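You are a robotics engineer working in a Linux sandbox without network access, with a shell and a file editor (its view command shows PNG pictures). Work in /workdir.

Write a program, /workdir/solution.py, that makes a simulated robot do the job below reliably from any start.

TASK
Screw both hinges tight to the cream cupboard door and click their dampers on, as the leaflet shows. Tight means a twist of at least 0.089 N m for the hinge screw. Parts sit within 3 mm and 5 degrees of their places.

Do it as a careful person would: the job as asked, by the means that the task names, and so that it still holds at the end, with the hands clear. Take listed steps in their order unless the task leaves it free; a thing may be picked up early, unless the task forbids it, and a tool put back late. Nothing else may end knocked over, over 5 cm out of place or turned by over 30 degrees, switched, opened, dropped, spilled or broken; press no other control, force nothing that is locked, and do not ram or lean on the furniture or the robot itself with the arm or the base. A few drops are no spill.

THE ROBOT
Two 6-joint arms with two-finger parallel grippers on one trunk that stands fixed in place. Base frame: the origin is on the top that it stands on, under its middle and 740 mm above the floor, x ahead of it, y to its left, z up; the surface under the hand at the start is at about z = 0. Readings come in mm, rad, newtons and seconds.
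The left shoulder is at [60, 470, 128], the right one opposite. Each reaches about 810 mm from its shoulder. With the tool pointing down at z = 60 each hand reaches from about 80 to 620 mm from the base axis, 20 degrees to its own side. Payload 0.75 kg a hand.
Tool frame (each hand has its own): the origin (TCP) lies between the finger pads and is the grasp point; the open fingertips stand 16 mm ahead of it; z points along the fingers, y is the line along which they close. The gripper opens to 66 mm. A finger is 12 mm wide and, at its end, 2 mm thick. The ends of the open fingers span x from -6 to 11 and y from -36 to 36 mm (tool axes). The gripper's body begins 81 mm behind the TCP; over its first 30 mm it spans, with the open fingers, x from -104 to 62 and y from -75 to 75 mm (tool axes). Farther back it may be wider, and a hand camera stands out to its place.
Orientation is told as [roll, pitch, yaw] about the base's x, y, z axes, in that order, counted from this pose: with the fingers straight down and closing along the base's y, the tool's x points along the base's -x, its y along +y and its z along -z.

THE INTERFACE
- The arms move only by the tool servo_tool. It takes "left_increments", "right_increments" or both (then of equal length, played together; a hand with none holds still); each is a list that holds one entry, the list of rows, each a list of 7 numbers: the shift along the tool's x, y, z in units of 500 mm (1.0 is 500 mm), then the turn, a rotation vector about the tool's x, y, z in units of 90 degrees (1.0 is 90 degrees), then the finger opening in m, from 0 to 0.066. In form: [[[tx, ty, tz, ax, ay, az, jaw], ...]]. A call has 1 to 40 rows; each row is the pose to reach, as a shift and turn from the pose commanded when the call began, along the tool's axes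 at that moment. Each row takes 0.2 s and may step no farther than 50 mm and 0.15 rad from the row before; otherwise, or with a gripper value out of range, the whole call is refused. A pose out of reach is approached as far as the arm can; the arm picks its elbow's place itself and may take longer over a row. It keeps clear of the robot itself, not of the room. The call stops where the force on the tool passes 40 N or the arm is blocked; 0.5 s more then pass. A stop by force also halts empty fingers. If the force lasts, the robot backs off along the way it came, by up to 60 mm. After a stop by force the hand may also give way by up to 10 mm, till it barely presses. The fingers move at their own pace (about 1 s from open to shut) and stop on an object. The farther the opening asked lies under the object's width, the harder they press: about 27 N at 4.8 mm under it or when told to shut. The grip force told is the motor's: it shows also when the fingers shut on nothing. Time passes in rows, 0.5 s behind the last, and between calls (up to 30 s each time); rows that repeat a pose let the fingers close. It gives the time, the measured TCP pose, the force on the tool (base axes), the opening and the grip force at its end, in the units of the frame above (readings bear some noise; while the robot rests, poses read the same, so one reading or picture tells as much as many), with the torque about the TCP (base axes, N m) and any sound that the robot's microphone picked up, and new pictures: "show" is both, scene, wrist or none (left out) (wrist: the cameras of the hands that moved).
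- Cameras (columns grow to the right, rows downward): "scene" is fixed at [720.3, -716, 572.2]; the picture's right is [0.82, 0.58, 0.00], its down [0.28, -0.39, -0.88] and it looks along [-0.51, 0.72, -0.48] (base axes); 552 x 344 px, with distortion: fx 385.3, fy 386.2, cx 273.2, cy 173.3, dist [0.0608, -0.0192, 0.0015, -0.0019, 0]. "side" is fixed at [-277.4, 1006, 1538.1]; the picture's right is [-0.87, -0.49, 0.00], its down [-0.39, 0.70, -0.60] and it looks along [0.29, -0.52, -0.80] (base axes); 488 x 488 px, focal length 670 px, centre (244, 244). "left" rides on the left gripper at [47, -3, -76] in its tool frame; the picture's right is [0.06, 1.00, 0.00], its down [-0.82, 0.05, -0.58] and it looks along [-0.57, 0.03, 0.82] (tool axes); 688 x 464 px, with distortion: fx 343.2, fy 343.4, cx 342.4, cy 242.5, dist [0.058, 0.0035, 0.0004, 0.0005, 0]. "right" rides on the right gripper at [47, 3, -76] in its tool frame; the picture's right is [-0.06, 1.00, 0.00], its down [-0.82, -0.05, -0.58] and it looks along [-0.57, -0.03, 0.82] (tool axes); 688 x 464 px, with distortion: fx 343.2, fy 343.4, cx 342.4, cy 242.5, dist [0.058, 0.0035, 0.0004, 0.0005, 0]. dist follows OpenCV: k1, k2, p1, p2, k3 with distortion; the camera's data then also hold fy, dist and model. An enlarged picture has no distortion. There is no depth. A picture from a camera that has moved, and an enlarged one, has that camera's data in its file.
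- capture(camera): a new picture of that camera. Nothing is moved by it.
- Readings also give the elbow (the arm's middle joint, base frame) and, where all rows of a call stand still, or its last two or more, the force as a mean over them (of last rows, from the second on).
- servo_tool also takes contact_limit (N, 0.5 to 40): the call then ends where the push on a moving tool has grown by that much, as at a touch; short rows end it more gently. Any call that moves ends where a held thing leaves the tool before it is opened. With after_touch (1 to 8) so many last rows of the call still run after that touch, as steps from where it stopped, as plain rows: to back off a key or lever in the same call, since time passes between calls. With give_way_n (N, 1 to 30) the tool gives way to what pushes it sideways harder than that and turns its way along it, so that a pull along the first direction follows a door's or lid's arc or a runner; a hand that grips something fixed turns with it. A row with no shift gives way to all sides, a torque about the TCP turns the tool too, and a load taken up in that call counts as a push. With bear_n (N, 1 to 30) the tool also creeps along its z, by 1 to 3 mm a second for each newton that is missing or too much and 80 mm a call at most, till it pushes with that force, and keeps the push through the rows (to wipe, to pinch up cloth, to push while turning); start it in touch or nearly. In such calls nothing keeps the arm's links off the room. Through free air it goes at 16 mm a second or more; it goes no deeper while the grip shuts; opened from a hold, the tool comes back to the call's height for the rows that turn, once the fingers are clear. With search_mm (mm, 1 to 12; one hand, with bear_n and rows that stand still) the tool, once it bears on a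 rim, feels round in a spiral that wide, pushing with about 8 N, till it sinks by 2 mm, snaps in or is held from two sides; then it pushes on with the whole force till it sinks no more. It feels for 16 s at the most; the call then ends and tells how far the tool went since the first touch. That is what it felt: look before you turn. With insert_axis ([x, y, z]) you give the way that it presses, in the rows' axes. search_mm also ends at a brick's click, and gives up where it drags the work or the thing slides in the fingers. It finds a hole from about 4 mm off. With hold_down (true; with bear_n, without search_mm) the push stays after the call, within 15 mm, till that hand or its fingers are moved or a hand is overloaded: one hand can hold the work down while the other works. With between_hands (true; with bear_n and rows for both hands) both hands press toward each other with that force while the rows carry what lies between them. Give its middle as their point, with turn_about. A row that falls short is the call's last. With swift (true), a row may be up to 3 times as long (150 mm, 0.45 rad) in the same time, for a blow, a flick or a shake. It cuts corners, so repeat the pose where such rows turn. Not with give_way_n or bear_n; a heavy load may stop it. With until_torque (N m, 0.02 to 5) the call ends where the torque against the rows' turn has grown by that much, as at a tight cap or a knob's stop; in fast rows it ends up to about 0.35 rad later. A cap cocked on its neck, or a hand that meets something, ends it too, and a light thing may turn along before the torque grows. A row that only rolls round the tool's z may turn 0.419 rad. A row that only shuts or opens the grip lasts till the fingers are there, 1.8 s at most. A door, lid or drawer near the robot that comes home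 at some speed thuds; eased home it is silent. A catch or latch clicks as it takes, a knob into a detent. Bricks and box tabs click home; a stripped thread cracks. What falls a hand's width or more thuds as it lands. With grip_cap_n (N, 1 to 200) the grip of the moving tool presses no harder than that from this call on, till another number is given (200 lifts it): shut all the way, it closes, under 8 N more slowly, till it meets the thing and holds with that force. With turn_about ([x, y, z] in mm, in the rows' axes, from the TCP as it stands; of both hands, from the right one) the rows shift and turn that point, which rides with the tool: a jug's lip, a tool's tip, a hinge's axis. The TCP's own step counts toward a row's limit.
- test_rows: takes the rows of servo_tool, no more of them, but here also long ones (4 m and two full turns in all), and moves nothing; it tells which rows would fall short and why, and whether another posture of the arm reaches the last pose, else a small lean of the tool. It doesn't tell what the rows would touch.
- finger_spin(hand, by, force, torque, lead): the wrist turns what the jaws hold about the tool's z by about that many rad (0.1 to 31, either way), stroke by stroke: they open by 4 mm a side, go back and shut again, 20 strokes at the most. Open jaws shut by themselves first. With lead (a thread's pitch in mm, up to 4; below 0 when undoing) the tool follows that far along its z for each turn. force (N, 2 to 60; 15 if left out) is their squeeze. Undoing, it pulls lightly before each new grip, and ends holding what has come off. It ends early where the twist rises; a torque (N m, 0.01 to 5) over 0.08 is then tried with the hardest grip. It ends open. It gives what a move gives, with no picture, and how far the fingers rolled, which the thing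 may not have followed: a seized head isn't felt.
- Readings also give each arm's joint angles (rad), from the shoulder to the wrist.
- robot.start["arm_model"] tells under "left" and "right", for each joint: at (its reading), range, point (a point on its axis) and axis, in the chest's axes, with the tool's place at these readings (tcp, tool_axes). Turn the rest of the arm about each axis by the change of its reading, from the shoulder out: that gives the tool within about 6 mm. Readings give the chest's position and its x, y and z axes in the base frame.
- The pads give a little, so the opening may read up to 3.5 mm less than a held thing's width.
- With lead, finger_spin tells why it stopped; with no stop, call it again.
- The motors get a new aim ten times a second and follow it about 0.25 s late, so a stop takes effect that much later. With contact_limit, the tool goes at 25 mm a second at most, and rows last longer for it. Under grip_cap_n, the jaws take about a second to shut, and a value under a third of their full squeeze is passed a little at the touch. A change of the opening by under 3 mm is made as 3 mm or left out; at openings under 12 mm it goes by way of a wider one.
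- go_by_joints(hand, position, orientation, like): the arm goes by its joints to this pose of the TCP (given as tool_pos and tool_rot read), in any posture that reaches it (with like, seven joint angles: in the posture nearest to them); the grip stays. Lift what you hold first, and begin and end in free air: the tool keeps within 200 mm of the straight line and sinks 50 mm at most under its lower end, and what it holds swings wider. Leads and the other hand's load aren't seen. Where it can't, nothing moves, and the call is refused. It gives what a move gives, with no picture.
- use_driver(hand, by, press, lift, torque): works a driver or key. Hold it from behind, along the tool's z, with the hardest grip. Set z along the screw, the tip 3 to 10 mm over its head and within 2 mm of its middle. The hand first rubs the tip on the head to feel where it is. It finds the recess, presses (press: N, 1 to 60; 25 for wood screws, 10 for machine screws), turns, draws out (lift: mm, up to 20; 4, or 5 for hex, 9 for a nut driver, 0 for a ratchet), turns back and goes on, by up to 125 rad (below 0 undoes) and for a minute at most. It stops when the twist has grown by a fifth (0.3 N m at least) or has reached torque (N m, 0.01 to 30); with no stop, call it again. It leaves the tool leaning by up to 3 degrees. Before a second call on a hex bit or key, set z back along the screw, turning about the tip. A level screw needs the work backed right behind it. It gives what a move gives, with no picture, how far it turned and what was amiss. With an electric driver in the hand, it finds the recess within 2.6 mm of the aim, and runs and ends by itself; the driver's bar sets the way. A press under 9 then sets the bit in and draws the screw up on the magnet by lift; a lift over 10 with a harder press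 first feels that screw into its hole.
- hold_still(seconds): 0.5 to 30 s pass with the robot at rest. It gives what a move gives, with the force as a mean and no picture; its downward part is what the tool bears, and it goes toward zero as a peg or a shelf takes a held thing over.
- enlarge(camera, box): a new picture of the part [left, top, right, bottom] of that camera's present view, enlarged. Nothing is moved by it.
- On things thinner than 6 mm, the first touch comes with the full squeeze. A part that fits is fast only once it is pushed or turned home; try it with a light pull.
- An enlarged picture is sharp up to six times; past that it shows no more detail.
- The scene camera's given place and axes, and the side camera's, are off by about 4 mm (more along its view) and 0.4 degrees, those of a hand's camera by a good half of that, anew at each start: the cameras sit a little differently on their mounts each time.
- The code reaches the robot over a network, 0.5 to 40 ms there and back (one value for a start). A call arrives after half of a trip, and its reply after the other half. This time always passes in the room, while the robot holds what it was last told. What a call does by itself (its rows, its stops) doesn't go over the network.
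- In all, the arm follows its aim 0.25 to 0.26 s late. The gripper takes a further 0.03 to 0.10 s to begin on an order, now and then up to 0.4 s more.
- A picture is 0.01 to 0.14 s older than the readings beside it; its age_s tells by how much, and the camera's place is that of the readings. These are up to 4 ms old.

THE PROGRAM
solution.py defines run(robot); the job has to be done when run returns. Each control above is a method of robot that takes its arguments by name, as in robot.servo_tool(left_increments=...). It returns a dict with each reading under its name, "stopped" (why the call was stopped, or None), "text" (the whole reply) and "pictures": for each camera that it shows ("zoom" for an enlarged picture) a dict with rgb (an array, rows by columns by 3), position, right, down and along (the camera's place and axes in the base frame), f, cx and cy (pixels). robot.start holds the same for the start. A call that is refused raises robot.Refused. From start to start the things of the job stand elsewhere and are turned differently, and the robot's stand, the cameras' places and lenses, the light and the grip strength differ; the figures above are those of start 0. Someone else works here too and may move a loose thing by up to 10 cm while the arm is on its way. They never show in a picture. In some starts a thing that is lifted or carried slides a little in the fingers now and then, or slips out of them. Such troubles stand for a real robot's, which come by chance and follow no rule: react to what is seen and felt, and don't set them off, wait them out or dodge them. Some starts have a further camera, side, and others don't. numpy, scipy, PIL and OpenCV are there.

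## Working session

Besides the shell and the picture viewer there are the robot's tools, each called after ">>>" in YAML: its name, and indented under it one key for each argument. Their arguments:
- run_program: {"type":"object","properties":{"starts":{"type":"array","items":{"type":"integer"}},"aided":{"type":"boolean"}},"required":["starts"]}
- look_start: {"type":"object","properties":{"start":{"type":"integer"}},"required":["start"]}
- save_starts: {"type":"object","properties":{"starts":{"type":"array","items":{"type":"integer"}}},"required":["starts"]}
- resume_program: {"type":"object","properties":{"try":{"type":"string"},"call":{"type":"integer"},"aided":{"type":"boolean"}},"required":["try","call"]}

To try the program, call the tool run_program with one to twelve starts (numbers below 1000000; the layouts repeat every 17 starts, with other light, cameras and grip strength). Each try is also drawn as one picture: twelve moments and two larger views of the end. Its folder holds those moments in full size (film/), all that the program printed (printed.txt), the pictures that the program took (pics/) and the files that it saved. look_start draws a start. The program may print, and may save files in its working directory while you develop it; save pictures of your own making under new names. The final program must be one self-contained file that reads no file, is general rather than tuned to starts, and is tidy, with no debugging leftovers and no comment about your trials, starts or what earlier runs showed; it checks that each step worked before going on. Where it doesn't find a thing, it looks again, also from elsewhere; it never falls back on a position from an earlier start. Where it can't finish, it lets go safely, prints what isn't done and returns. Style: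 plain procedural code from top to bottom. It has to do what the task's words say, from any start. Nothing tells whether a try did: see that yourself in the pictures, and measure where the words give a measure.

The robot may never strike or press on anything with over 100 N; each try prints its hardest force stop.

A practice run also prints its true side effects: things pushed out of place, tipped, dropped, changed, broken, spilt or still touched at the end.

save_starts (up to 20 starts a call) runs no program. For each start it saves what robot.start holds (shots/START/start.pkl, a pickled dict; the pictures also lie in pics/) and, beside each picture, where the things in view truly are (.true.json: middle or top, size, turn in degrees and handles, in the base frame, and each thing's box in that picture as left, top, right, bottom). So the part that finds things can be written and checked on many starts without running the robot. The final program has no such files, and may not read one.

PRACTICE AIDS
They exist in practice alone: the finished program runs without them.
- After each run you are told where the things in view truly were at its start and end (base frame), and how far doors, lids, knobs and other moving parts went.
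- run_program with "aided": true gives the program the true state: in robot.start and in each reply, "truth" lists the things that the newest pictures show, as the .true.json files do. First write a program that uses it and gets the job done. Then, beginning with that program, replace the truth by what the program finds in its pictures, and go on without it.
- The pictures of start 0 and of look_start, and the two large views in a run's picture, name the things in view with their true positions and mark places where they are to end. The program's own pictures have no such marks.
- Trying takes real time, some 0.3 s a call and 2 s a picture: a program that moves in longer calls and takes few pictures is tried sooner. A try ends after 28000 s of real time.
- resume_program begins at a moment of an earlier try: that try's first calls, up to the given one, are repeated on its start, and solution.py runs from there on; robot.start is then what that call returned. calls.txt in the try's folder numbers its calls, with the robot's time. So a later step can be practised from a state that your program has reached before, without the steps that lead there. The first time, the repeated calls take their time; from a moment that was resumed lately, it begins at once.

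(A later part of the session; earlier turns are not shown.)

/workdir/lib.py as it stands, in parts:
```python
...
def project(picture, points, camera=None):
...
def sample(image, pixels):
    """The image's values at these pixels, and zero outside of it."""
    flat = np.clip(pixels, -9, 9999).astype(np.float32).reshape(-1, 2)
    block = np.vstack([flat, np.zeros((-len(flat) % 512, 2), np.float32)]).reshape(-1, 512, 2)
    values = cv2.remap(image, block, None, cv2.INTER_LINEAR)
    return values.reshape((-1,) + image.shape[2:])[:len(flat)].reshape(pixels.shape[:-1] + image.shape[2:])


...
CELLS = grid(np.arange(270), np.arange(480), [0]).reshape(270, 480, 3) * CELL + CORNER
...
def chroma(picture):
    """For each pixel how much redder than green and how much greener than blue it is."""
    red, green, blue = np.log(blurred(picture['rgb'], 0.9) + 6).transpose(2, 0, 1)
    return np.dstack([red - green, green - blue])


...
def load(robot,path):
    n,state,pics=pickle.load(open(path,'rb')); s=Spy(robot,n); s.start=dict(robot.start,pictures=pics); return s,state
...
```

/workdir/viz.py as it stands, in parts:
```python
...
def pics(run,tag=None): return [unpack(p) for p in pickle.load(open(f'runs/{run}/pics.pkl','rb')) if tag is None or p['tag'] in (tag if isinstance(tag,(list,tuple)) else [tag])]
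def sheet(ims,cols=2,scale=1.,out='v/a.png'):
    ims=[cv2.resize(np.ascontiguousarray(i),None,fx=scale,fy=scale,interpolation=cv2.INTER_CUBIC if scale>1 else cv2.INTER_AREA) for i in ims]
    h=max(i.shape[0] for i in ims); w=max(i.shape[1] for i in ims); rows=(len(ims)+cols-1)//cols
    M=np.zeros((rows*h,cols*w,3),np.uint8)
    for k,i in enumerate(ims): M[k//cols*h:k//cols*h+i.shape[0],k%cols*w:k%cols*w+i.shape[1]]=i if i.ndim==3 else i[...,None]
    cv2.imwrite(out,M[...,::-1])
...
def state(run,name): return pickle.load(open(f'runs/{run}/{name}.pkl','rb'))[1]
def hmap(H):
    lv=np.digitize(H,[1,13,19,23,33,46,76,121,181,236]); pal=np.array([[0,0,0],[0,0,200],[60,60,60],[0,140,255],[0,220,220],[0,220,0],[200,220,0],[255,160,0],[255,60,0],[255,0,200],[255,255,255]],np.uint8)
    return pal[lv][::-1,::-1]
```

```bash
cd /workdir && cat src/d_parts.py src/e_room.py
```

```text
# ---------------------------------------------------------------- the shapes of the parts

HINGE_ARM_TOP = 16.0
SOCKET = -49.7
DAMPER_TOP = 17.1
SCREW_LENGTH = 15.0
HEAD_HEIGHT = 4.0
BLOCK_TOP = 70.0


def flat_edges(parts):
    points, normals = (np.vstack(column) for column in zip(*parts))
    return points, normals, np.cross(normals, UP)


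def hinge_edges():
    """The edges of a hinge's upper faces. Its origin is on the flange over the cup; its arm runs along -x."""
    half = [(19.4, 11.7), (14, 28.5), (12.5, 31), (10, 32), (1.5, 32), (-1, 30.7), (-2.2, 28.3), (-5.8, 19),
            (-15.6, 14.2), (-17.3, 12.5)]
    flange = outline([(x, -y) for x, y in half[::-1]] + half, 0, 3.0)
    pocket = outline(rectangle(-13.2, 12.2, -9.5, 9.5), 0, 3.0)
    parts = [(points[points[:, 0] > limit], normals[points[:, 0] > limit])
             for (points, normals), limit in ((flange, -17), (pocket, -6))]
    parts += [outline(rectangle(-88.3, -20.3, -8.4, 8.4), HINGE_ARM_TOP, 3.0),
              outline(rectangle(SOCKET - 7.2, SOCKET + 7.2, -4.5, 4.5), HINGE_ARM_TOP, 3.0)]
    parts += [ring(place, 3.05, 14) for place in SCREW_PLACES]
    parts += [ring([x, 0, HINGE_ARM_TOP], 3.4, 14) for x in (-66, -81)]
    return flat_edges(parts)


HINGE_EDGES = hinge_edges()


def hinge_model(eye):
    """The edges of the hinge that its own arm does not hide from an eye in its frame."""
    points = HINGE_EDGES[0]
    seen = np.ones(len(points), bool)
    for height in (2.0, 9.0, HINGE_ARM_TOP):
        crossing = points + (eye - points) * (height / max(eye[2], 30.0))
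        seen &= (points[:, 2] > 1) | (crossing[:, 0] > -17) | (abs(crossing[:, 1]) > 9.5)
    return [column[seen] for column in HINGE_EDGES]


def silhouette(solids, eye, spacing):
    """The outline, as an eye sees it, of convex solids that are each given by their corner points."""
    view = (solids[0].mean(0) - eye) / norm(solids[0].mean(0) - eye)
    right = np.cross(view, np.eye(3)[abs(view).argmin()])
    axes = np.array([right, np.cross(view, right)]) / norm(right)

    def flat(points):
        return ((points - eye) @ axes.T / ((points - eye) @ view)[:, None] * 1000).astype(np.float32)

    hulls = [solid[cv2.convexHull(flat(solid), returnPoints=False).ravel()] for solid in solids]
    edges = []
    for hull in hulls:
        sides = np.roll(hull, -1, 0) - hull
        ends = np.cumsum(norm(sides, axis=1))
        marks = np.arange(spacing / 2, ends[-1], spacing)
        side = np.searchsorted(ends, marks)
        tangents = sides[side] / norm(sides[side], axis=1)[:, None]
        points = hull[side] + sides[side] - tangents * (ends[side] - marks)[:, None]
        others = [flat(other) for other in hulls if other is not hull]
        clear = [all(cv2.pointPolygonTest(other, tuple(p.tolist()), True) < -1 for other in others) for p in flat(points)]
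        edges.append(np.c_[points, np.cross(tangents, view), tangents][clear])
    return np.hsplit(np.vstack(edges), 3)


def turned_solid(profile):
    return np.vstack([ring([0, 0, z], radius, 16)[0] for z, radius in profile])


def box_solid(x, y, z0, z1, rounding=0.0):
    """The corner points of a box with rounded edges that stands round the z axis."""
    ball = grid(*[[-1, 0, 1]] * 3)
    ball = ball[norm(ball, axis=1) > 0]
    corners = grid([rounding - x, x - rounding], [rounding - y, y - rounding], [z0 + rounding, z1 - rounding])
    return (corners[:, None] + rounding * ball / norm(ball, axis=1)[:, None]).reshape(-1, 3)


HEAD_SOLID = turned_solid([(0, 4.5), (2.7, 4.5), (3.6, 4.0), (HEAD_HEIGHT, 3.2)])
SCREW_SOLIDS = [HEAD_SOLID, turned_solid([(0, 2.35), (1.5 - SCREW_LENGTH, 2.35), (-SCREW_LENGTH, 1.65)])]
DAMPER_SOLIDS = [box_solid(21, 11.4, 7, DAMPER_TOP, 1.6), box_solid(18, 11.4, 0, 9, 0.3),
                 turned_solid([(19, 4), (33, 4), (34, 3)]) @ about_y(np.pi / 2).T + [0, 0, 12.3]]
BIT_SOLIDS = [turned_solid([(0, 0.9), (6.5, 2.9), (23.5, 2.9)]), turned_solid([(23.5, 3.4), (60, 3.4)])]
HANDLE_SOLID = box_solid(21, 21, 110, 220, 6)


def screw_model(eye):
    """A screw's outline. Its origin is under its head, and its tip points along -z."""
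    return silhouette(SCREW_SOLIDS, eye, 0.7)


def started_model(eye):
    """What shows of a screw that stands in its hole."""
    edges = screw_model(eye)
    return [column[edges[0][:, 2] > -8] for column in edges]


def head_model(eye):
    return silhouette([HEAD_SOLID], eye, 0.5)


def damper_model(eye):
    """A damper's outline. Its origin is under the middle of its body, and its plunger points along x."""
    return silhouette(DAMPER_SOLIDS, eye, 1.5)


def handle_model(eye):
    """The outline of the electric driver's handle. The driver's origin is at its tip, and z runs up its shaft."""
    return silhouette([HANDLE_SOLID], eye, 2.5)


def bit_model(eye):
    edges = silhouette(BIT_SOLIDS, eye, 0.7)
    return [column[edges[0][:, 2] < 26] for column in edges]


def hole_model(eye):
    """The rim of the driver's hole in the tool block."""
    return flat_edges([ring([0, 0, 0], 5.7, 32)])


# ---------------------------------------------------------------- fitting shapes to pictures


def contrast(picture, sigma):
    """The picture's colours on a scale where equal ratios are equal steps, with hue stressed."""
    red, green, blue = np.log(blurred(picture['rgb'], sigma) + 12).transpose(2, 0, 1)
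    return np.dstack([green, 2.5 * (red - green), 1.5 * (green - blue)])


def edge_pixels(picture, model, frame):
    """The model's edge points in its own frame, their pixels and their normals in the picture."""
    local, normals, tangents = model(apply(inverse(frame), picture['pose'][:3, 3]))
    return (local, *edge_normals(picture, apply(frame, local), normals @ frame[:3, :3].T, tangents @ frame[:3, :3].T))


def fit_edges(picture, model, frame, spread, reaches, axes):
    """Moves a frame till its model's edges lie on those in the picture.

    spread tells how far the frame may be off along and about the given axes; reaches are in mm.
    Returns the frame and the share of the edges in view that were found.
    """
    image, change, share = contrast(picture, 1.0), np.zeros(6), 0.0

    def moved(values):
        return nudged(frame, ((values * spread).reshape(2, 3) @ axes.T).ravel())

    for reach in reaches:
        local, pixels, across = edge_pixels(picture, model, moved(change))
        scale = picture['f'] / np.mean((apply(moved(change), local) - picture['pose'][:3, 3]) @ picture['pose'][:3, 2])
        span = max(reach * scale, 2.0)
        offsets = np.linspace(-span, span, int(4 * span) + 1)
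        line = pixels[:, None] + offsets[:, None] * across[:, None]
        step = norm(sample(image, line + 1.2 * across[:, None]) - sample(image, line - 1.2 * across[:, None]), axis=-1)
        offset, strength = peaks(np.minimum(step, 0.15 + 0.3 * step) * (1 - 0.5 * (offsets / span) ** 2), offsets)
        visible = sample(picture['free'], line[:, [0, -1]]).min(1) > 0.9
        good = visible & (strength > 0.04) & (abs(offset) < 0.9 * span)
        if good.sum() < 12:
            return frame, 0.0
        seen = pixels + offset[:, None] * across

        def errors(values):
            return ((project(picture, apply(moved(values), local[good])) - seen[good]) * across[good]).sum(1) / scale

        def cost(values):
            miss = errors(values) / (reach / 4)
            return np.r_[np.sign(miss) * np.sqrt(np.log1p(miss ** 2)), values]

        change = least_squares(cost, change, max_nfev=10).x
        share = np.sum(abs(errors(change)) < 0.6 * span / scale) / visible.sum()
    return moved(change), share


def edge_maps(picture, shrink):
    """How clear an edge the shrunk picture has at each pixel, for eight directions of its normal."""
    image = cv2.resize(contrast(picture, max(0.6, 0.6 * shrink)), None, fx=1 / shrink, fy=1 / shrink, interpolation=cv2.INTER_AREA)
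    free = cv2.resize(picture['free'].astype(np.float32), image.shape[1::-1], interpolation=cv2.INTER_AREA)
    dx, dy = (cv2.Sobel(image, cv2.CV_32F, *order, scale=0.125) for order in ((1, 0), (0, 1)))
    slopes = np.array([norm(dx * np.cos(a) + dy * np.sin(a), axis=-1) for a in np.arange(8) * np.pi / 8])
    clear = np.maximum(slopes - 1.5 * np.roll(slopes, 4, 0), 0)
    return clear / (clear + 0.03) * free


def search(picture, model, frames, radius, step, lying):
    """Slides each frame's model about the picture by up to radius mm. Gives (score, frame) pairs, the best first.

    A frame that is lying keeps its height; any other keeps its distance from the camera.
    """
    eye, along = picture['pose'][:3, 3], picture['pose'][:3, 2]
    middle = model(apply(inverse(frames[0]), eye))[0].mean(0)
    scale = picture['f'] / max((apply(frames[0], middle) - eye) @ along, 30)
    shrink = max(1.0, step * scale)
    half = int(radius * scale / shrink) + 1
    maps = np.pad(edge_maps(picture, shrink), ((0, 0), (half, half), (half, half)))
    size, results = 2 * half + 1, []
    for frame in frames:
        local, pixels, across = edge_pixels(picture, model, frame)
        ways = np.round(np.arctan2(across[:, 1], across[:, 0]) * 8 / np.pi).astype(int) % 8
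        total = np.zeros((size, size), np.float32)
        for (x, y), way in zip(np.round((pixels + 0.5) / shrink - 0.5).astype(int), ways):
            if 0 <= y <= maps.shape[1] - size and 0 <= x <= maps.shape[2] - size:
                total += maps[way, y:y + size, x:x + size]
        offset = (np.array(np.unravel_index(total.argmax(), total.shape))[::-1] - half) * shrink
        centre = apply(frame, middle)
        pixel = project(picture, centre) + offset
        found = on_plane(picture, pixel, centre[2]) if lying else eye + rays(picture, pixel) * ((centre - eye) @ along)
        in_view = max(sample(picture['free'], pixels + offset).sum(), 0.6 * len(local))
        results.append((total.max() / in_view, shifted(frame, found[0] - centre)))
    return sorted(results, key=lambda result: -result[0])


def match(picture, model, frames, radius, step, spread, axes=np.eye(3), lying=False):
    """The pose near one of the frames at which the model shows in the picture, or None. step is its grain, in mm."""
    if picture is None:
        return None
    fits = []
    for _, frame in search(picture, model, frames, radius, step, lying)[:3]:
        frame, share = fit_edges(picture, model, frame, np.array(spread), step * np.array([3.0, 1.6, 0.9, 0.6]), axes)
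        fits.append((share * search(picture, model, [frame], 0, step, lying)[0][0], frame))
    quality, frame = max(fits, key=lambda fit: fit[0])
    return frame if quality > 0.3 else None


def crossing(sights):
    """The point nearest to several lines of sight, each given by its eye and a point on it."""
    ways = [(point - eye) / norm(point - eye) for eye, point in sights]
    across = [np.eye(3) - np.outer(way, way) for way in ways]
    return np.linalg.solve(sum(across), sum(matrix @ eye for matrix, (eye, _) in zip(across, sights)))


# ---------------------------------------------------------------- a height map of the bench, and routes over it

CELL = 3.0
CORNER = np.array([-450.0, -720.0, 0.0])
CELLS = grid(np.arange(270), np.arange(480), [0]).reshape(270, 480, 3) * CELL + CORNER
FLOOR = np.where(np.all(abs(CELLS[..., :2]) < DOOR_HALF, -1), DOOR_TOP, 0.0)
LOW = 32.0          # no loose part or batten is higher
TALL = 275.0        # nothing on the bench is higher
PARKED = {1: np.array([0, -0.49, 1.68, 0, 1.65, 0]), -1: np.array([0, -0.7, 2.3, 0, -0.45, 0])}


def cell_of(points):
    index = np.round((np.asarray(points)[..., :2] - CORNER[:2]) / CELL).astype(int)
    return np.clip(index[..., 0], 0, FLOOR.shape[0] - 1), np.clip(index[..., 1], 0, FLOOR.shape[1] - 1)


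def disc(centre, radius):
    return norm(CELLS[..., :2] - np.asarray(centre)[:2], axis=-1) < radius


def widened(heights, margin):
    size = 2 * int(round(margin / CELL)) + 1
    return cv2.dilate(heights.astype(np.float32), cv2.getStructuringElement(cv2.MORPH_ELLIPSE, (size, size)))


def footprint(points, margin):
    mask = np.zeros(FLOOR.shape, np.uint8)
    cv2.fillConvexPoly(mask, cv2.convexHull(np.column_stack(cell_of(points)[::-1]).astype(np.int32)), 1)
    return widened(mask, margin) > 0


def update_heights(job):
    job['heights'] = np.maximum(job['tall'], FLOOR + LOW * job['occupied'])
    job['roomy'] = widened(job['heights'], 15) + 9


def shell(x0, x1, y0, y1, z0, z1, spacing=16):
    """Points on the faces of a box."""
    points = grid(*[np.linspace(a, b, int((b - a) / spacing) + 2) for a, b in ((x0, x1), (y0, y1), (z0, z1))])
    return points[np.any((points == [x0, y0, z0]) | (points == [x1, y1, z1]), axis=1)]


HAND_POINTS = np.vstack([shell(-25, 25, -75, 75, -97, -72), shell(41, 62, -12, 12, -93, -70),
                         shell(-118, -40, -23, 23, -136, -92), shell(-36, 36, -36, 36, -235, -100, 30)])


def body_points(arm, q):
    """Points on the hand, on what it holds and, last, on the forearm, when the motors read q."""
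    corners = np.hstack([finger_points(arm['jaw'] or arm['width'], sign).reshape(4, 4, 3) for sign in (-1, 1)])
    fingers = [a + (b - a) * t for a, b in zip(corners, corners[1:]) for t in np.arange(5) / 5]
    load = [] if arm['load'] is None else [apply(arm['held'], arm['load']['hull'])]
    elbow, wrist, tool, _ = chain(arm['side'], true_joints(arm, q))
    forearm = np.linspace(wrist, elbow, 8)[:, None] + 36 * grid([-1, 1], [-1, 1], [-1])
    return apply(arm['base'], np.vstack([apply(tool, np.vstack([HAND_POINTS] + fingers + load)), forearm.reshape(-1, 3)]))


def shoulder_of(arm):
    return apply(arm['base'], SHOULDER[arm['side']])


def other_arm(job, arm):
    return job['arms']['left' if arm['side'] == 'right' else 'right']


def is_clear(arm, q, heights, others=None):
    """Whether the arm keeps over these heights, and away from its own shoulder and from some other points."""
    points = body_points(arm, q)
    if np.any(points[:, 2] < heights[cell_of(points)]):
        return False
    upper_arm = apply(arm['base'], np.linspace(SHOULDER[arm['side']] - UP * 100, chain(arm['side'], q)[0], 12))
    return cdist(points[:-32:2], upper_arm).min() > 62 and (others is None or cdist(points[::3], others).min() > 45)


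def other_points(job, arm):
    other = other_arm(job, arm)
    return body_points(other, other['q'])[::2]


def lifted(arm, q, height):
    """The joints with the hand raised: straight up if it can be, else by the shoulder alone."""
    tool = tool_at(arm, q)
    straight = joints_for(arm, shifted(tool, UP * height))
    if within_range(straight) and abs(straight - q).max() < 1.2:
        return straight
    return q - np.array([0, height / max(norm((tool[:3, 3] - shoulder_of(arm))[:2]), 250), 0, 0, 0, 0])


def route(job, arm, goal):
    """The stops of a low way to the goal's joint readings that touches nothing, or None."""
    others = other_points(job, arm)

    def open_leg(start, end):
        count = int(abs(end - start).max() / 0.04) + 1
        steps = sorted(np.arange(count + 1) / count, key=lambda t: abs(t - 0.5))
        return all(is_clear(arm, start + (end - start) * t, job['roomy'], others) for t in steps)

    if not is_clear(arm, goal, FLOOR - 9, others):
        return None
    ends = [[up for up in (lifted(arm, q, height) for height in (0, 15, 30, 55, 90, 140, 200, 280))
             if within_range(up, 0.0) and open_leg(up, up)] for q in (arm['q'], goal)]
    pairs = sorted(itertools.product(*map(enumerate, ends)), key=lambda pair: pair[0][0] + pair[1][0])
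    drawn_back = [np.r_[q[0], PARKED[arm['bent']][1:]] for q in (arm['q'], (arm['q'] + goal) / 2, goal)]
    for via in ([], drawn_back[1:2], drawn_back[::2]):
        for (_, up), (_, over) in pairs:
            stops = [up] + via + [over]
            if all(open_leg(a, b) for a, b in zip(stops, stops[1:])):
                stops = [arm['q']] + stops + [goal]
                return [b for a, b in zip(stops, stops[1:]) if abs(b - a).max() > 1e-4]
    return None


def travel(robot, job, arm, goal):
    """Takes the arm to these joint readings; the other one makes way. False if there is no way or it was stopped."""
    if not arm['synced']:
        synchronise(robot, arm)
    stops, other = route(job, arm, goal), other_arm(job, arm)
    if stops is None and other['load'] is None:
        way_out = route(job, other, PARKED[other['bent']])
        if way_out and swing(robot, other, way_out):
            stops = route(job, arm, goal)
    return stops is not None and (not stops or swing(robot, arm, stops))


def park(robot, job, arm):
    return abs(arm['q'] - PARKED[arm['bent']]).max() < 0.1 or travel(robot, job, arm, PARKED[arm['bent']])


def effort(arm, q):
    return abs(q - arm['q']) @ [2, 2, 1.5, 1, 1, 0.6]


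def leaned(yaw, toward, angle):
    """A tool rotation with the fingers swung from straight down toward a heading."""
    return turn(np.cross(-UP, level(toward)) * angle) @ attitude(yaw)


def aimed(arm, target, rotation, distance, slant):
    """The tool pose that puts the camera this far from a target, on a line of sight that slants from the fingers."""
    sight = np.array([-np.sin(slant), 0, np.cos(slant)])
    return pose(target - rotation @ (sight * distance + arm['mount'][:3, 3]), rotation)


def viewpoints(job, arm, tools):
    """The joint readings of those tool poses that the arm can take with room to spare."""
    others = other_points(job, arm)
    for tool in tools:
        q = joints_for(arm, tool)
        if within_range(q, 0.1) and is_clear(arm, q, job['roomy'], others):
            yield q
```

```bash
cd /workdir && cat src/f_survey.py dev.py m.py viz.py lst.py
```

```text
# ---------------------------------------------------------------- getting to know the arms and the bench

SPARSE = (slice(2, None, 5), slice(2, None, 5))
COLOUR_HEIGHTS = {'metal': 5.0, 'orange': 12.0, 'green': 170.0, 'yellow': 150.0}


def chroma(picture):
    """For each pixel how much redder than green and how much greener than blue it is."""
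    red, green, blue = np.log(blurred(picture['rgb'], 0.9) + 6).transpose(2, 0, 1)
    return np.dstack([red - green, green - blue])


def in_view(robot, arm, tool, points):
    """Which points the camera sees past the open fingers with the tool at this pose."""
    camera = tool @ arm['mount']
    pixels = project(robot.start['pictures'][arm['side']], points, camera)
    return ((points - camera[:3, 3]) @ camera[:3, 2] > 40) & (sample(arm['open view'], pixels) > 0.5)


def view_door(robot, arm):
    """Adds the present view of the door to the arm's calibration."""
    picture = look(robot, arm)
    found = locate_camera(picture, len(arm['views']) < 4)
    if found is not None:
        arm['views'].append((arm['q'], *found))
        calibrate(arm)
        face = project(picture, grid(np.linspace(-70, 100, 12), np.linspace(-150, 150, 12), [DOOR_TOP]), found[0])
        arm['creams'].append(np.median(sample(chroma(picture), face[sample(picture['free'], face) > 0.5]), axis=0))


def calibrate_arm(robot, job, arm, count, distances, steepest):
    """Looks at the door from postures that differ as much as they can."""
    random, rim, tools = job['random'], door_edges()[0], []
    for _ in range(2500):
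        target = np.array([random.uniform(-130, 0), random.uniform(-130, 130), DOOR_TOP])
        rotation = leaned(*random.uniform(-np.pi, np.pi, 2), random.uniform(0, steepest))
        tools.append(aimed(arm, target, rotation, random.uniform(*distances), random.uniform(0.1, 0.7)))
    tools = (tool for tool in tools if tool[2, 3] > 70 and in_view(robot, arm, tool, BORES).any()
             and in_view(robot, arm, tool, rim).mean() > 0.45)
    choices, visited = list(itertools.islice(viewpoints(job, arm, tools), 120)), [view[0] for view in arm['views']]
    wanted = len(arm['views']) + count
    for _ in range(2 * count):
        if not choices or len(arm['views']) >= wanted:
            break
        novelty = [min([norm((q - old) * [3, 2, 1.5, 1.5, 1.5, 0.5]) for old in visited] + [9]) - 0.1 * effort(arm, q)
                   for q in choices]
        visited.append(choices.pop(np.argmax(novelty)))
        if travel(robot, job, arm, visited[-1]):
            view_door(robot, arm)


def meet_door(robot, job):
    """Finds the door, which sets the work frame, and gets a first calibration of both arms from high up."""
    arms = list(job['arms'].values())
    for arm in arms:
        arm['open view'] = dress(robot.start['pictures'][arm['side']], arm)['free']
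        swing(robot, arm, [lifted(arm, arm['q'], max(330 - tool_now(arm)[2, 3], 15))])
        synchronise(robot, arm)
        swing(robot, arm, [PARKED[1]])
    for arm in arms:
        for waist in -np.sign(SHOULDER[arm['side']][1]) * np.array([1.0, 0.7, 1.3]):
            place = SHOULDER[arm['side']] * [1, 1, 0] + level(waist) * 410 + UP * 330
            swing(robot, arm, [joints_for(arm, pose(place, attitude(0.8 * waist, -0.05)))])
            door = find_door(look(robot, arm))
            if door is not None:
                break
        swing(robot, arm, [PARKED[1]])
        if door is None:
            return False
        arm['first base'] = inverse(door)
    for arm in arms:
        arm['base'] = arm['first base']
    for arm in arms:
        calibrate_arm(robot, job, arm, 6, (380, 520), 0.7)
        park(robot, job, arm)
    return all(len(arm['views']) >= 3 for arm in arms)


def colour_masks(arm, picture):
    """The pixels that show bare table or door, and those of each colour of the things."""
    red, yellow = (chroma(picture) - np.median(arm['creams'], axis=0)).transpose(2, 0, 1)
    pixels = grid(*map(np.arange, red.shape), [0])[:, 1::-1]
    on_door = np.all(abs(on_plane(picture, pixels, DOOR_TOP)[:, :2]) < DOOR_HALF, axis=1).reshape(red.shape)
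    bright = blurred(picture['rgb'][..., 1], 0.9) > 0.82 * cv2.medianBlur(picture['rgb'][..., 1].copy(), 31)
    cream = (np.hypot(red, yellow) < 0.06) & bright
    table = (red > 0.06) & (red < 0.42) & (yellow < 0.1 * red - 0.025)
    return {'bare': np.where(on_door, cream, table), 'metal': (red < 0.06) & (yellow < np.where(bright, -0.04, 0)),
            'orange': (red > 0.22) & (yellow > 0.1) & (yellow < 1.5 * red),
            'green': (red < -0.15) & (yellow > 0.4 * red + 0.06), 'yellow': (red > 0) & (yellow > 0.25 + 0.7 * red)}


def note_picture(job, arm, picture):
    """Clears the cells of the map that the picture shows bare, and counts the colours over the others."""
    masks, eye = colour_masks(arm, picture), picture['pose'][:3, 3]

    def distances(mask, height):
        """For each cell how far it lies from the mask's edge, inside of it, as a share of the likely error."""
        points = CELLS + np.maximum(FLOOR, height)[..., None] * UP
        pixels, depth = project(picture, points), (points - eye) @ picture['pose'][:3, 2]
        inside = sample(cv2.distanceTransform(mask.astype(np.uint8), cv2.DIST_L2, 3), pixels)
        seen = (sample(picture['free'], pixels) > 0.9) & (depth > 40) & (norm((CELLS - eye)[..., :2], axis=-1) < 1.3 * eye[2])
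        return inside * depth / picture['f'] / (2 + 0.005 * abs(depth)), seen

    inside, seen = distances(masks['bare'] & (picture['free'] > 0.5), 2.0)
    job['occupied'] &= ~(seen & (inside > 1))
    job['sightings'] += seen
    for colour, height in COLOUR_HEIGHTS.items():
        outside, seen = distances(~masks[colour], height)
        job['votes'][colour] += seen * np.where(outside < 1, 1, -1)
    update_heights(job)


def survey(robot, job, arm, wanted):
    """Takes pictures till the wanted cells of the map are known to be bare or have been seen three times."""
    if not wanted.any():
        return
    arm['jaw'] = 66.0
    random, points = job['random'], CELLS[SPARSE]
    tools = (aimed(arm, target, leaned(*random.uniform(-np.pi, np.pi, 2), random.uniform(0, 0.6)),
                   random.uniform(290, 480), random.uniform(0.1, 0.6)) for target in random.choice(CELLS[wanted], 1500))
    choices = list(itertools.islice(viewpoints(job, arm, tools), 200))
    covers = [in_view(robot, arm, tool, points) & (norm((points - tool[:3, 3])[..., :2], axis=-1) < tool[2, 3] + 30)
              for tool in (tool_at(arm, q) for q in choices)]
    for _ in range(14):
        need = (wanted * job['occupied'] * np.maximum(1 - job['sightings'] / 3, 0) ** 1.5)[SPARSE]
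        gains = [need[cells].sum() / (1 + 0.06 * effort(arm, q)) for q, cells in zip(choices, covers)]
        if max(gains, default=0) < 0.005 * wanted[SPARSE].sum() + 1:
            break
        covers.pop(np.argmax(gains))
        if travel(robot, job, arm, choices.pop(np.argmax(gains))):
            note_picture(job, arm, look(robot, arm))


def survey_again(robot, job, wanted):
    """Forgets what lay on these cells, and has each arm look at those on its side."""
    wanted = wanted & job['bench']
    job['occupied'] |= wanted
    for counts in [job['sightings'], *job['votes'].values()]:
        counts[wanted] = 0
    update_heights(job)
    for arm in job['arms'].values():
        other = other_arm(job, arm)
        nearer = norm(CELLS - shoulder_of(arm), axis=-1) < norm(CELLS - shoulder_of(other), axis=-1) + 80
        if (nearer & wanted & job['occupied'] & (job['sightings'] < 2)).sum() > 200 and park(robot, job, other):
            survey(robot, job, arm, wanted & nearer)


def strongest(weights, size):
    """Where a patch of this size holds the most weight, and its mean weight."""
    score = cv2.blur(weights.astype(np.float32), (int(size / CELL) | 1,) * 2)
    return CELLS[np.unravel_index(score.argmax(), score.shape)], score.max()


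def map_tall_things(job):
    """Takes wide things for tall ones, save for the arms' own feet and the tool block."""
    occupied = job['occupied'] & (FLOOR == 0)
    wide = occupied & (widened(widened(~occupied, 26) == 0, 34) > 0)
    job['tall'] = TALL * wide
    for arm in job['arms'].values():
        job['tall'][disc(shoulder_of(arm), 190)] = 0
        job['tall'][disc(shoulder_of(arm), 70)] = 200
        job['tall'][disc(arm['base'][:3, 3], 60)] = 1000
        job['bench'] &= ~disc(shoulder_of(arm), 120)
    green, seen = strongest(job['votes']['green'] * occupied, 30)
    yellow, also_seen = strongest(job['votes']['yellow'] * occupied * disc(green, 130), 18)
    if seen > 0.5 and also_seen > 0.5:
        block = shifted(pose(rotation=about_z(heading(yellow - green))), (green + yellow) / 2)
        cells = footprint(apply(block, grid([-95, 95], [-35, 35], [0])), 6)
        job['tall'] = np.where(cells, BLOCK_TOP + 2, job['tall'] * (widened(cells, 45) == 0))
        job['tall'][disc(yellow, 26)] = 200
        job['tall'][disc(green, 38)] = 230
    job['bench'] &= job['tall'] == 0
    update_heights(job)


def new_job(robot):
    job = dict(arms={side: new_arm(side, robot.start) for side in ('left', 'right')}, random=np.random.default_rng(1),
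               tall=np.full(FLOOR.shape, TALL), occupied=np.ones(FLOOR.shape, bool), sightings=np.zeros(FLOOR.shape),
               votes={colour: np.zeros(FLOOR.shape) for colour in COLOUR_HEIGHTS})
    update_heights(job)
    return job


def get_ready(robot, job):
    """Calibrates the arms and maps the bench."""
    if not meet_door(robot, job):
        return False
    left, right = job['arms'].values()
    ahead, aside, _ = np.moveaxis(apply(inverse(left['base']), CELLS), -1, 0)
    job['bench'] = ((ahead > 30) & (ahead < 720) & (abs(aside) < 620)
                    & (disc(shoulder_of(left), 680) | disc(shoulder_of(right), 680) | (FLOOR > 0)))
    survey_again(robot, job, job['bench'])
    map_tall_things(job)
    for arm in (right, left):
        park(robot, job, other_arm(job, arm))
        calibrate_arm(robot, job, arm, 9, (170, 300), 0.85)
    return True


# ---- dev only
import pickle, time, os
np.set_printoptions(precision=2,suppress=True,linewidth=200)
LOG=[]; PICS=[]
class Spy:
    def __init__(s,robot,n=0): s.r=robot; s.start=robot.start; s.Refused=robot.Refused; s.n=n; s.truth=robot.start.get('truth'); s.t=robot.start.get('time')
    def __getattr__(s,name):
        def f(**k):
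            s.n+=1
            r=getattr(s.r,name)(**k)
            if 'time' in r: s.t=r['time']
            LOG.append((s.n,name,k,{a:b for a,b in r.items() if a not in('pictures',)}))
            return r
        return f
def keep(robot,tag,p,**k):
    if p is not None: PICS.append(dict(p,tag=tag,n=robot.n,free=p['free'].astype(np.uint8),**k))
    return p
def save(robot,name,state):
    pickle.dump((robot.n,state,{k:{a:b for a,b in v.items()} for k,v in robot.start['pictures'].items()}),open(f'{name}.pkl','wb')); print('saved',name,'call',robot.n,'t',robot.t)
def load(robot,path):
    n,state,pics=pickle.load(open(path,'rb')); s=Spy(robot,n); s.start=dict(robot.start,pictures=pics); return s,state
def dump():
    pickle.dump(LOG,open('log.pkl','wb')); pickle.dump(PICS,open('pics.pkl','wb'))
def say(robot,arm,tag='',goal=None,point=(0,0,16)):
    r=arm['reply']; h=arm['side']; t=tool_now(arm)
    print(robot.n,tag,h[0],'p',apply(t,point),'' if goal is None else 'miss %s %s'%(apply(t,point)-apply(goal,point),np.degrees(gap(t,goal)[3:])),'F',r[h+'_ft_force'],'w',r[h+'_grip_width'],r[h+'_gripper_force'],r['stopped'] or '')
rad=np.radians

def spy_on(robot):
    """keeps every hand picture, tagged by its caller"""
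    import sys
    g=globals(); dress0=g['dress']
    def dress1(p,arm):
        out=dress0(p,arm)
        PICS.append(dict(out,rgb=cv2.imencode('.jpg',out['rgb'],[cv2.IMWRITE_JPEG_QUALITY,97,cv2.IMWRITE_JPEG_SAMPLING_FACTOR,cv2.IMWRITE_JPEG_SAMPLING_FACTOR_444])[1],free=np.packbits(out['free']>0.5),tag=sys._getframe(2).f_code.co_name,n=robot.n,side=arm['side'],q=arm['q'],width=arm['width'],cream=arm.get('cream'),tool=tool_now(arm)))
        return out
    g['dress']=dress1
def run(robot):
    robot=Spy(robot); spy_on(robot)
    try: main(robot)
    finally: dump()
def main(robot):
    job=new_job(robot); t0=time.process_time()
    print('ready',get_ready(robot,job),[(len(a['views']),calibrate(a)) for a in job['arms'].values()],robot.n,robot.t,time.process_time()-t0)
    save(robot,'cal',job)
from lib import *
def unpack(p):
    if p['rgb'].ndim==3: return p
    rgb=cv2.imdecode(p['rgb'],1); return dict(p,rgb=rgb,free=np.unpackbits(p['free'])[:rgb.shape[0]*rgb.shape[1]].reshape(rgb.shape[:2]).astype(np.float32))
def pics(run,tag=None): return [unpack(p) for p in pickle.load(open(f'runs/{run}/pics.pkl','rb')) if tag is None or p['tag'] in (tag if isinstance(tag,(list,tuple)) else [tag])]
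def sheet(ims,cols=2,scale=1.,out='v/a.png'):
    ims=[cv2.resize(np.ascontiguousarray(i),None,fx=scale,fy=scale,interpolation=cv2.INTER_CUBIC if scale>1 else cv2.INTER_AREA) for i in ims]
    h=max(i.shape[0] for i in ims); w=max(i.shape[1] for i in ims); rows=(len(ims)+cols-1)//cols
    M=np.zeros((rows*h,cols*w,3),np.uint8)
    for k,i in enumerate(ims): M[k//cols*h:k//cols*h+i.shape[0],k%cols*w:k%cols*w+i.shape[1]]=i if i.ndim==3 else i[...,None]
    cv2.imwrite(out,M[...,::-1])
def dots(p,P,col=(0,255,0),im=None,r=1):
    im=p['rgb'].copy() if im is None else im
    for u in project(p,P).reshape(-1,2):
        if abs(u).max()<5000: cv2.circle(im,tuple((u*16).astype(int).tolist()),int(r*16),col,-1,cv2.LINE_AA,4)
    return im
def flat(p,F,x0,x1,y0,y1,s=8,g=10):
    xs=np.arange(x0,x1,1/s); ys=np.arange(y1,y0,-1/s); X,Y=np.meshgrid(xs,ys)
    im=np.ascontiguousarray(sample(p['rgb'],project(p,apply(F,np.stack([X,Y,0*X],-1)))))
    if g:
        for x in np.arange(np.ceil(x0/g)*g,x1,g):
            for y in np.arange(np.ceil(y0/g)*g,y1,g): cv2.drawMarker(im,(int(round((x-x0)*s)),int(round((y1-y)*s))),(0,255,0),cv2.MARKER_CROSS,15 if x==0 and y==0 else 5)
    return im
def tri(obs):
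    A=np.zeros((3,3));b=np.zeros(3);L=[]
    for p,u in obs:
        d=rays(p,u)[0]; d/=norm(d); M=np.eye(3)-np.outer(d,d); A+=M; b+=M@p['pose'][:3,3]; L.append((M,p['pose'][:3,3]))
    x=np.linalg.solve(A,b); return x,[round(norm(M@(x-o)),2) for M,o in L]
def state(run,name): return pickle.load(open(f'runs/{run}/{name}.pkl','rb'))[1]
def hmap(H):
    lv=np.digitize(H,[1,13,19,23,33,46,76,121,181,236]); pal=np.array([[0,0,0],[0,0,200],[60,60,60],[0,140,255],[0,220,220],[0,220,0],[200,220,0],[255,160,0],[255,60,0],[255,0,200],[255,255,255]],np.uint8)
    return pal[lv][::-1,::-1]
import json,glob,sys,pickle
for s in sorted(int(p.split('/')[1]) for p in glob.glob('shots/*')):
    th={}
    for f in glob.glob(f'shots/{s}/pics/*.true.json'):
        for t in json.load(open(f))['things']:
            th[(t['name'],tuple(t['centre']))]=t
    st=pickle.load(open(f'shots/{s}/start.pkl','rb'))
    print('==',s,{c:list(p['position']) for c,p in st['pictures'].items() if c in('scene','side')},st['left_tool_pos'],st['right_tool_pos'])
    for k in sorted(th):
        t=th[k]; print('  ',t['name'][:34],t['centre'],t.get('size'),t.get('yaw'),t.get('tilt'),t.get('now',''))
```

```bash
cd /workdir && ls runs | tail -12 && cat > t.py <<'E'
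from viz import *
ims=[]
for s in (0,1,2,4,5,7):
    j=state(f'039_start{s}','cal')
    im=hmap(j['heights']).copy()
    m=j['votes']['metal']*j['occupied']; o=j['votes']['orange']*j['occupied']
    im[(m>0)[::-1,::-1]]=(255,255,0); im[(o>0)[::-1,::-1]]=(255,0,0)
    im[(~j['bench']&(j['heights']==0))[::-1,::-1]]=(40,0,0)
    ims.append(im)
sheet(ims,2,1.5)
E
python3 t.py; cat runs/039_start0/printed.txt | tail -5; ls runs/039_start0
```

```text
034_start6
035_start6
036_start6
037_start6
038_start0
038_start2
039_start0
039_start1
039_start2
039_start4
039_start5
039_start7
ready True [(15, np.float64(1.1230076755332927)), (15, np.float64(0.5710297285625654))] 120 336.3 13.908872918
saved cal call 120 t 336.3
cal.pkl
calls.txt
film
film.png
log.pkl
pics
pics.pkl
printed.txt
solution.py
```

View /workdir/v/a.png

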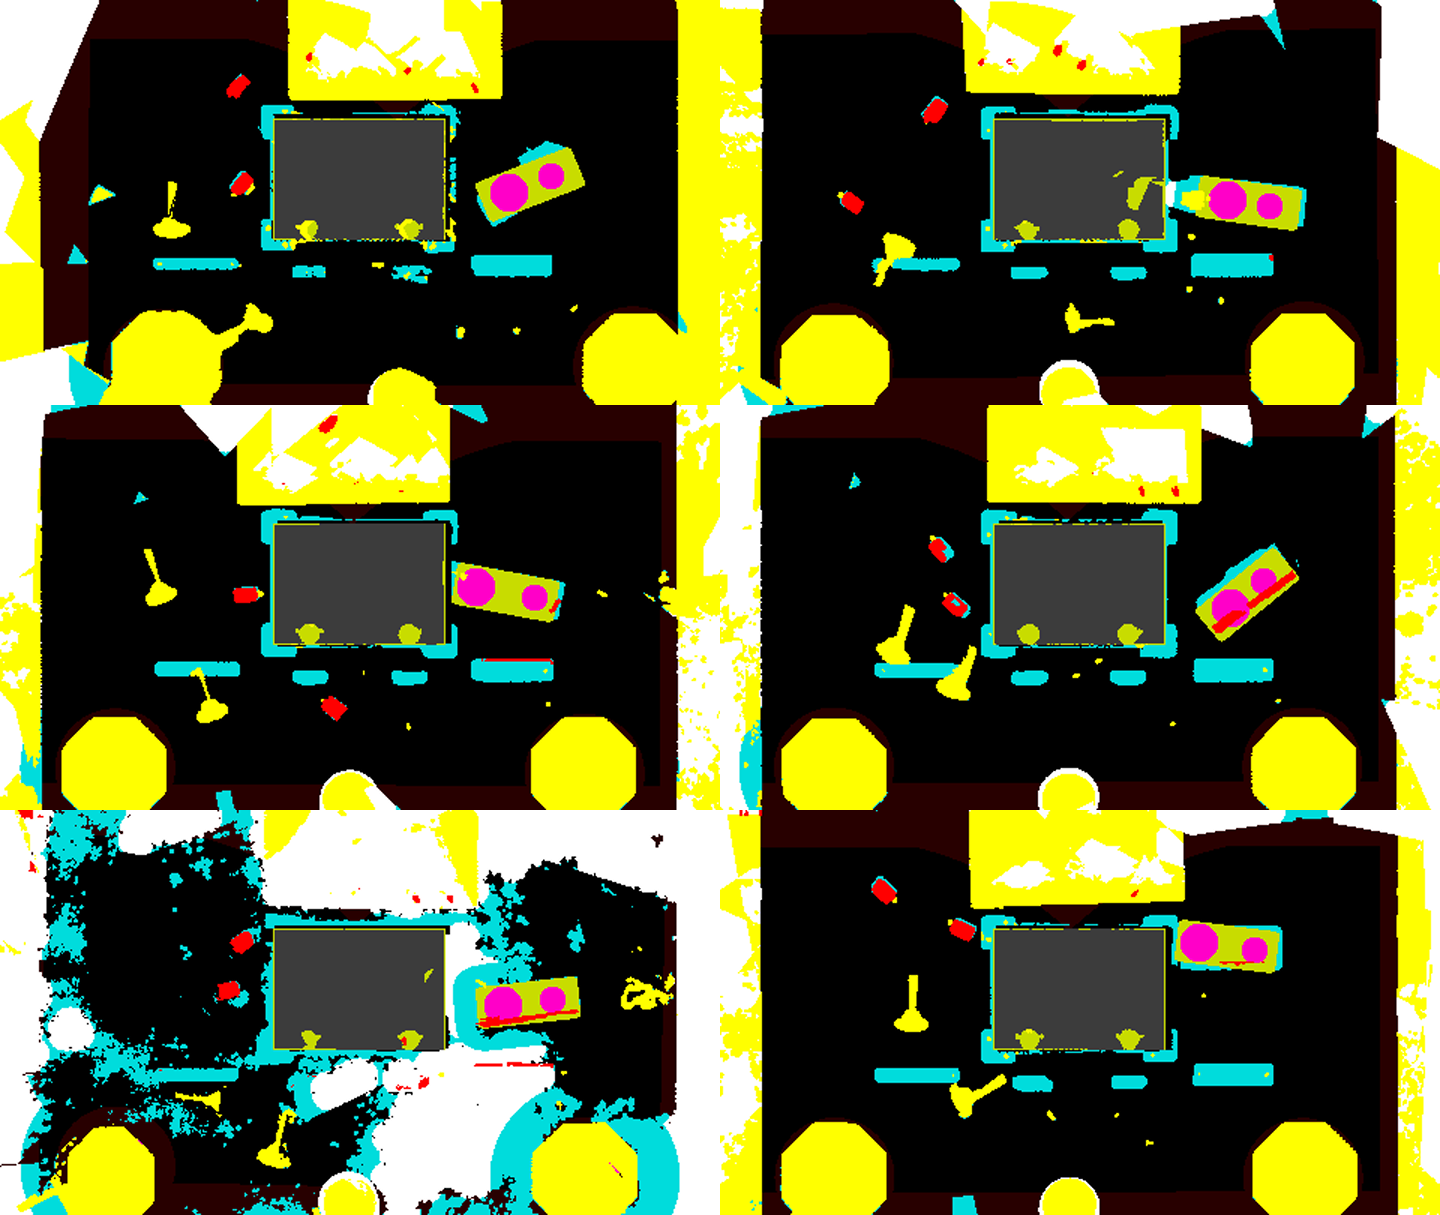

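```bash
cd /workdir && cat > t.py <<'E'
from viz import *
ims=[]
for s in (0,1,2,4,5,7):
    j=state(f'039_start{s}','cal')
    P=pics(f'039_start{s}','survey')
    for side in ('left','right'):
        a=j['arms'][side]; c=np.median(a['creams'],axis=0)
        out=[]
        for p in P:
            if p['side']!=side: continue
            ch=chroma(p)-c
            pts=CELLS[::4,::4][(state('039_start2','cal')['heights']==0)[::4,::4]]
            px=project(p,pts); ok=(sample(p['free'],px)>0.9)&((pts-p['pose'][:3,3])@p['pose'][:3,2]>40)
            v=sample(ch,px[ok]); out.append(np.percentile(v,[10,50,90],axis=0).T.ravel())
        print(s,side,'cream',c,'table',np.mean(out,0),np.std(out,0),len(out))
P=pics('039_start5','survey')
sheet([p['rgb'] for p in P[::2][:6]],3,0.75)
E
python3 t.py
```

```text
0 left cream [0.02 0.16] table [-0.04  0.21  0.27 -0.21 -0.1  -0.06] [0.04 0.04 0.02 0.06 0.01 0.05] 7
0 right cream [0.07 0.17] table [ 0.03  0.18  0.26 -0.13 -0.09 -0.05] [0.04 0.03 0.01 0.03 0.01 0.03] 7
1 left cream [0.   0.08] table [ 0.13  0.23  0.28 -0.09 -0.06 -0.04] [0.05 0.01 0.01 0.02 0.01 0.01] 7
1 right cream [0.01 0.09] table [ 0.07  0.21  0.27 -0.08 -0.05 -0.03] [0.05 0.02 0.01 0.01 0.01 0.  ] 5
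2 left cream [0.07 0.14] table [ 0.14  0.24  0.29 -0.07 -0.05 -0.02] [0.03 0.01 0.01 0.01 0.01 0.02] 7
2 right cream [0.05 0.13] table [ 0.14  0.23  0.29 -0.07 -0.05 -0.02] [0.04 0.01 0.01 0.   0.   0.  ] 6
4 left cream [0.02 0.1 ] table [ 0.1   0.24  0.29 -0.08 -0.05 -0.03] [0.04 0.02 0.02 0.01 0.   0.01] 6
4 right cream [0.01 0.1 ] table [ 0.08  0.21  0.27 -0.08 -0.05 -0.02] [0.04 0.02 0.01 0.01 0.   0.01] 5
5 left cream [0.04 0.11] table [ 0.14  0.26  0.32 -0.04 -0.    0.02] [0.04 0.01 0.01 0.01 0.01 0.01] 9
5 right cream [0.04 0.1 ] table [ 0.09  0.22  0.29 -0.04 -0.    0.02] [0.06 0.02 0.01 0.01 0.01 0.  ] 7
7 left cream [0.01 0.09] table [ 0.12  0.24  0.28 -0.08 -0.05 -0.03] [0.05 0.01 0.01 0.   0.   0.02] 7
7 right cream [0.03 0.1 ] table [ 0.11  0.22  0.27 -0.08 -0.05 -0.01] [0.06 0.01 0.01 0.01 0.   0.04] 6
```

View /workdir/v/a.png

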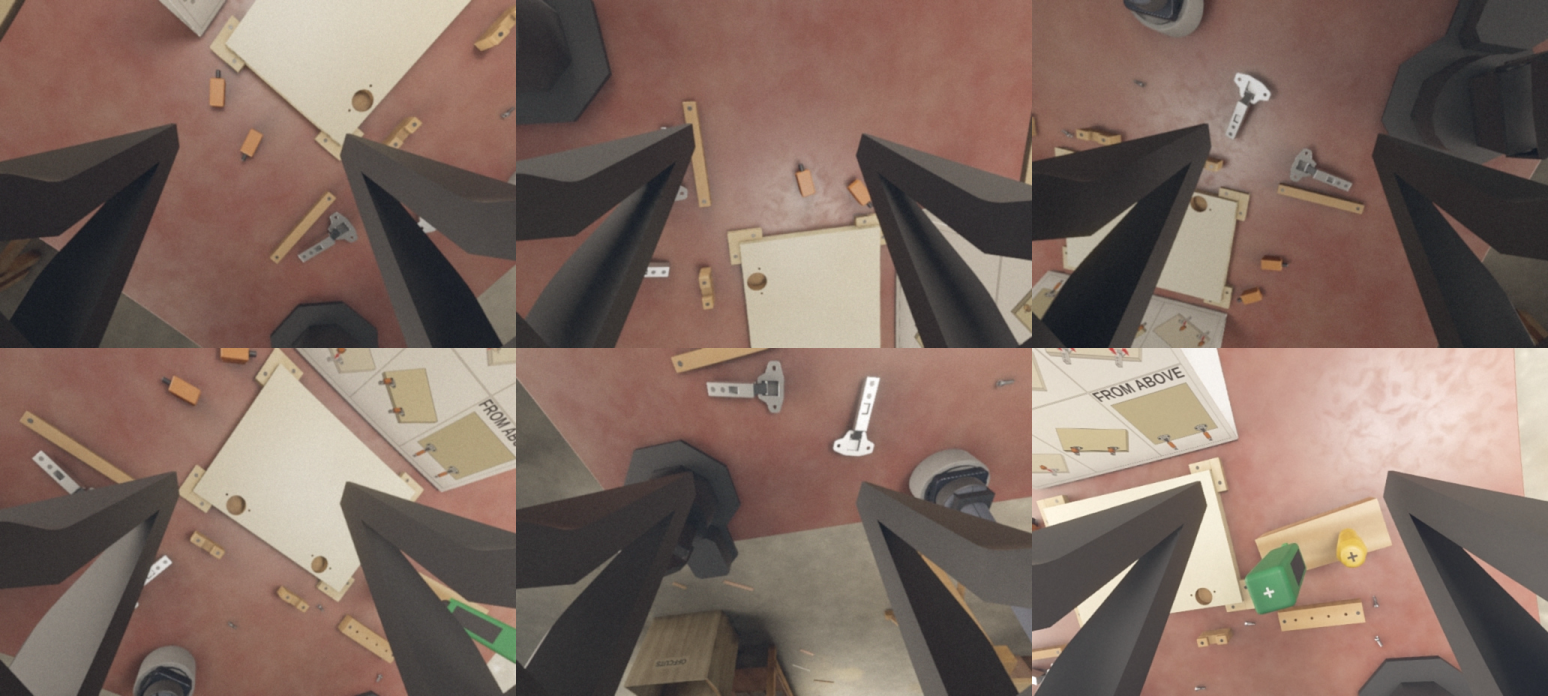

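```bash
cd /workdir && ls shots | tr '\n' ' '
```

```text
0 1 10 11 12 13 14 15 16 2 4 5 6 7 8 9 
```

>>> save_starts:
  starts: [100,101,102,103,104,105,106,107,108,109,110,111,112,113,114,115,116,117,118,119]

```text
shots/100: start.pkl, pics/000_scene.true.json, pics/000_right.true.json, pics/000_left.true.json, pics/000_side.true.json
shots/101: start.pkl, pics/000_scene.true.json, pics/000_right.true.json, pics/000_left.true.json, pics/000_side.true.json
shots/102: start.pkl, pics/000_scene.true.json, pics/000_right.true.json, pics/000_left.true.json, pics/000_side.true.json
shots/103: start.pkl, pics/000_scene.true.json, pics/000_right.true.json, pics/000_left.true.json, pics/000_side.true.json
shots/104: start.pkl, pics/000_scene.true.json, pics/000_right.true.json, pics/000_left.true.json, pics/000_side.true.json
shots/105: start.pkl, pics/000_scene.true.json, pics/000_right.true.json, pics/000_left.true.json, pics/000_side.true.json
shots/106: start.pkl, pics/000_scene.true.json, pics/000_right.true.json, pics/000_left.true.json, pics/000_side.true.json
shots/107: start.pkl, pics/000_scene.true.json, pics/000_right.true.json, pics/000_left.true.json, pics/000_side.true.json
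shots/108: start.pkl, pics/000_scene.true.json, pics/000_right.true.json, pics/000_left.true.json, pics/000_side.true.json
shots/109: start.pkl, pics/000_scene.true.json, pics/000_right.true.json, pics/000_left.true.json, pics/000_side.true.json
shots/110: start.pkl, pics/000_scene.true.json, pics/000_right.true.json, pics/000_left.true.json, pics/000_side.true.json
shots/111: start.pkl, pics/000_scene.true.json, pics/000_right.true.json, pics/000_left.true.json, pics/000_side.true.json
shots/112: start.pkl, pics/000_scene.true.json, pics/000_right.true.json, pics/000_left.true.json, pics/000_side.true.json
shots/113: start.pkl, pics/000_scene.true.json, pics/000_right.true.json, pics/000_left.true.json, pics/000_side.true.json
shots/114: start.pkl, pics/000_scene.true.json, pics/000_right.true.json, pics/000_left.true.json, pics/000_side.true.json
shots/115: start.pkl, pics/000_scene.true.json, pics/000_right.true.json, pics/000_left.true.json, pics/000_side.true.json
shots/116: start.pkl, pics/000_scene.true.json, pics/000_right.true.json, pics/000_left.true.json, pics/000_side.true.json
shots/117: start.pkl, pics/000_scene.true.json, pics/000_right.true.json, pics/000_left.true.json, pics/000_side.true.json
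shots/118: start.pkl, pics/000_scene.true.json, pics/000_right.true.json, pics/000_left.true.json, pics/000_side.true.json
shots/119: start.pkl, pics/000_scene.true.json, pics/000_right.true.json, pics/000_left.true.json, pics/000_side.true.json
```

```bash
cd /workdir && cat > t.py <<'E'
from viz import *
ims=[]
for s in range(100,120):
    st=pickle.load(open(f'shots/{s}/start.pkl','rb'))
    ims.append(st['pictures']['left']['rgb'][:300,80:600])
sheet(ims,4,0.7)
E
python3 t.py
```

```text
(no output)
```

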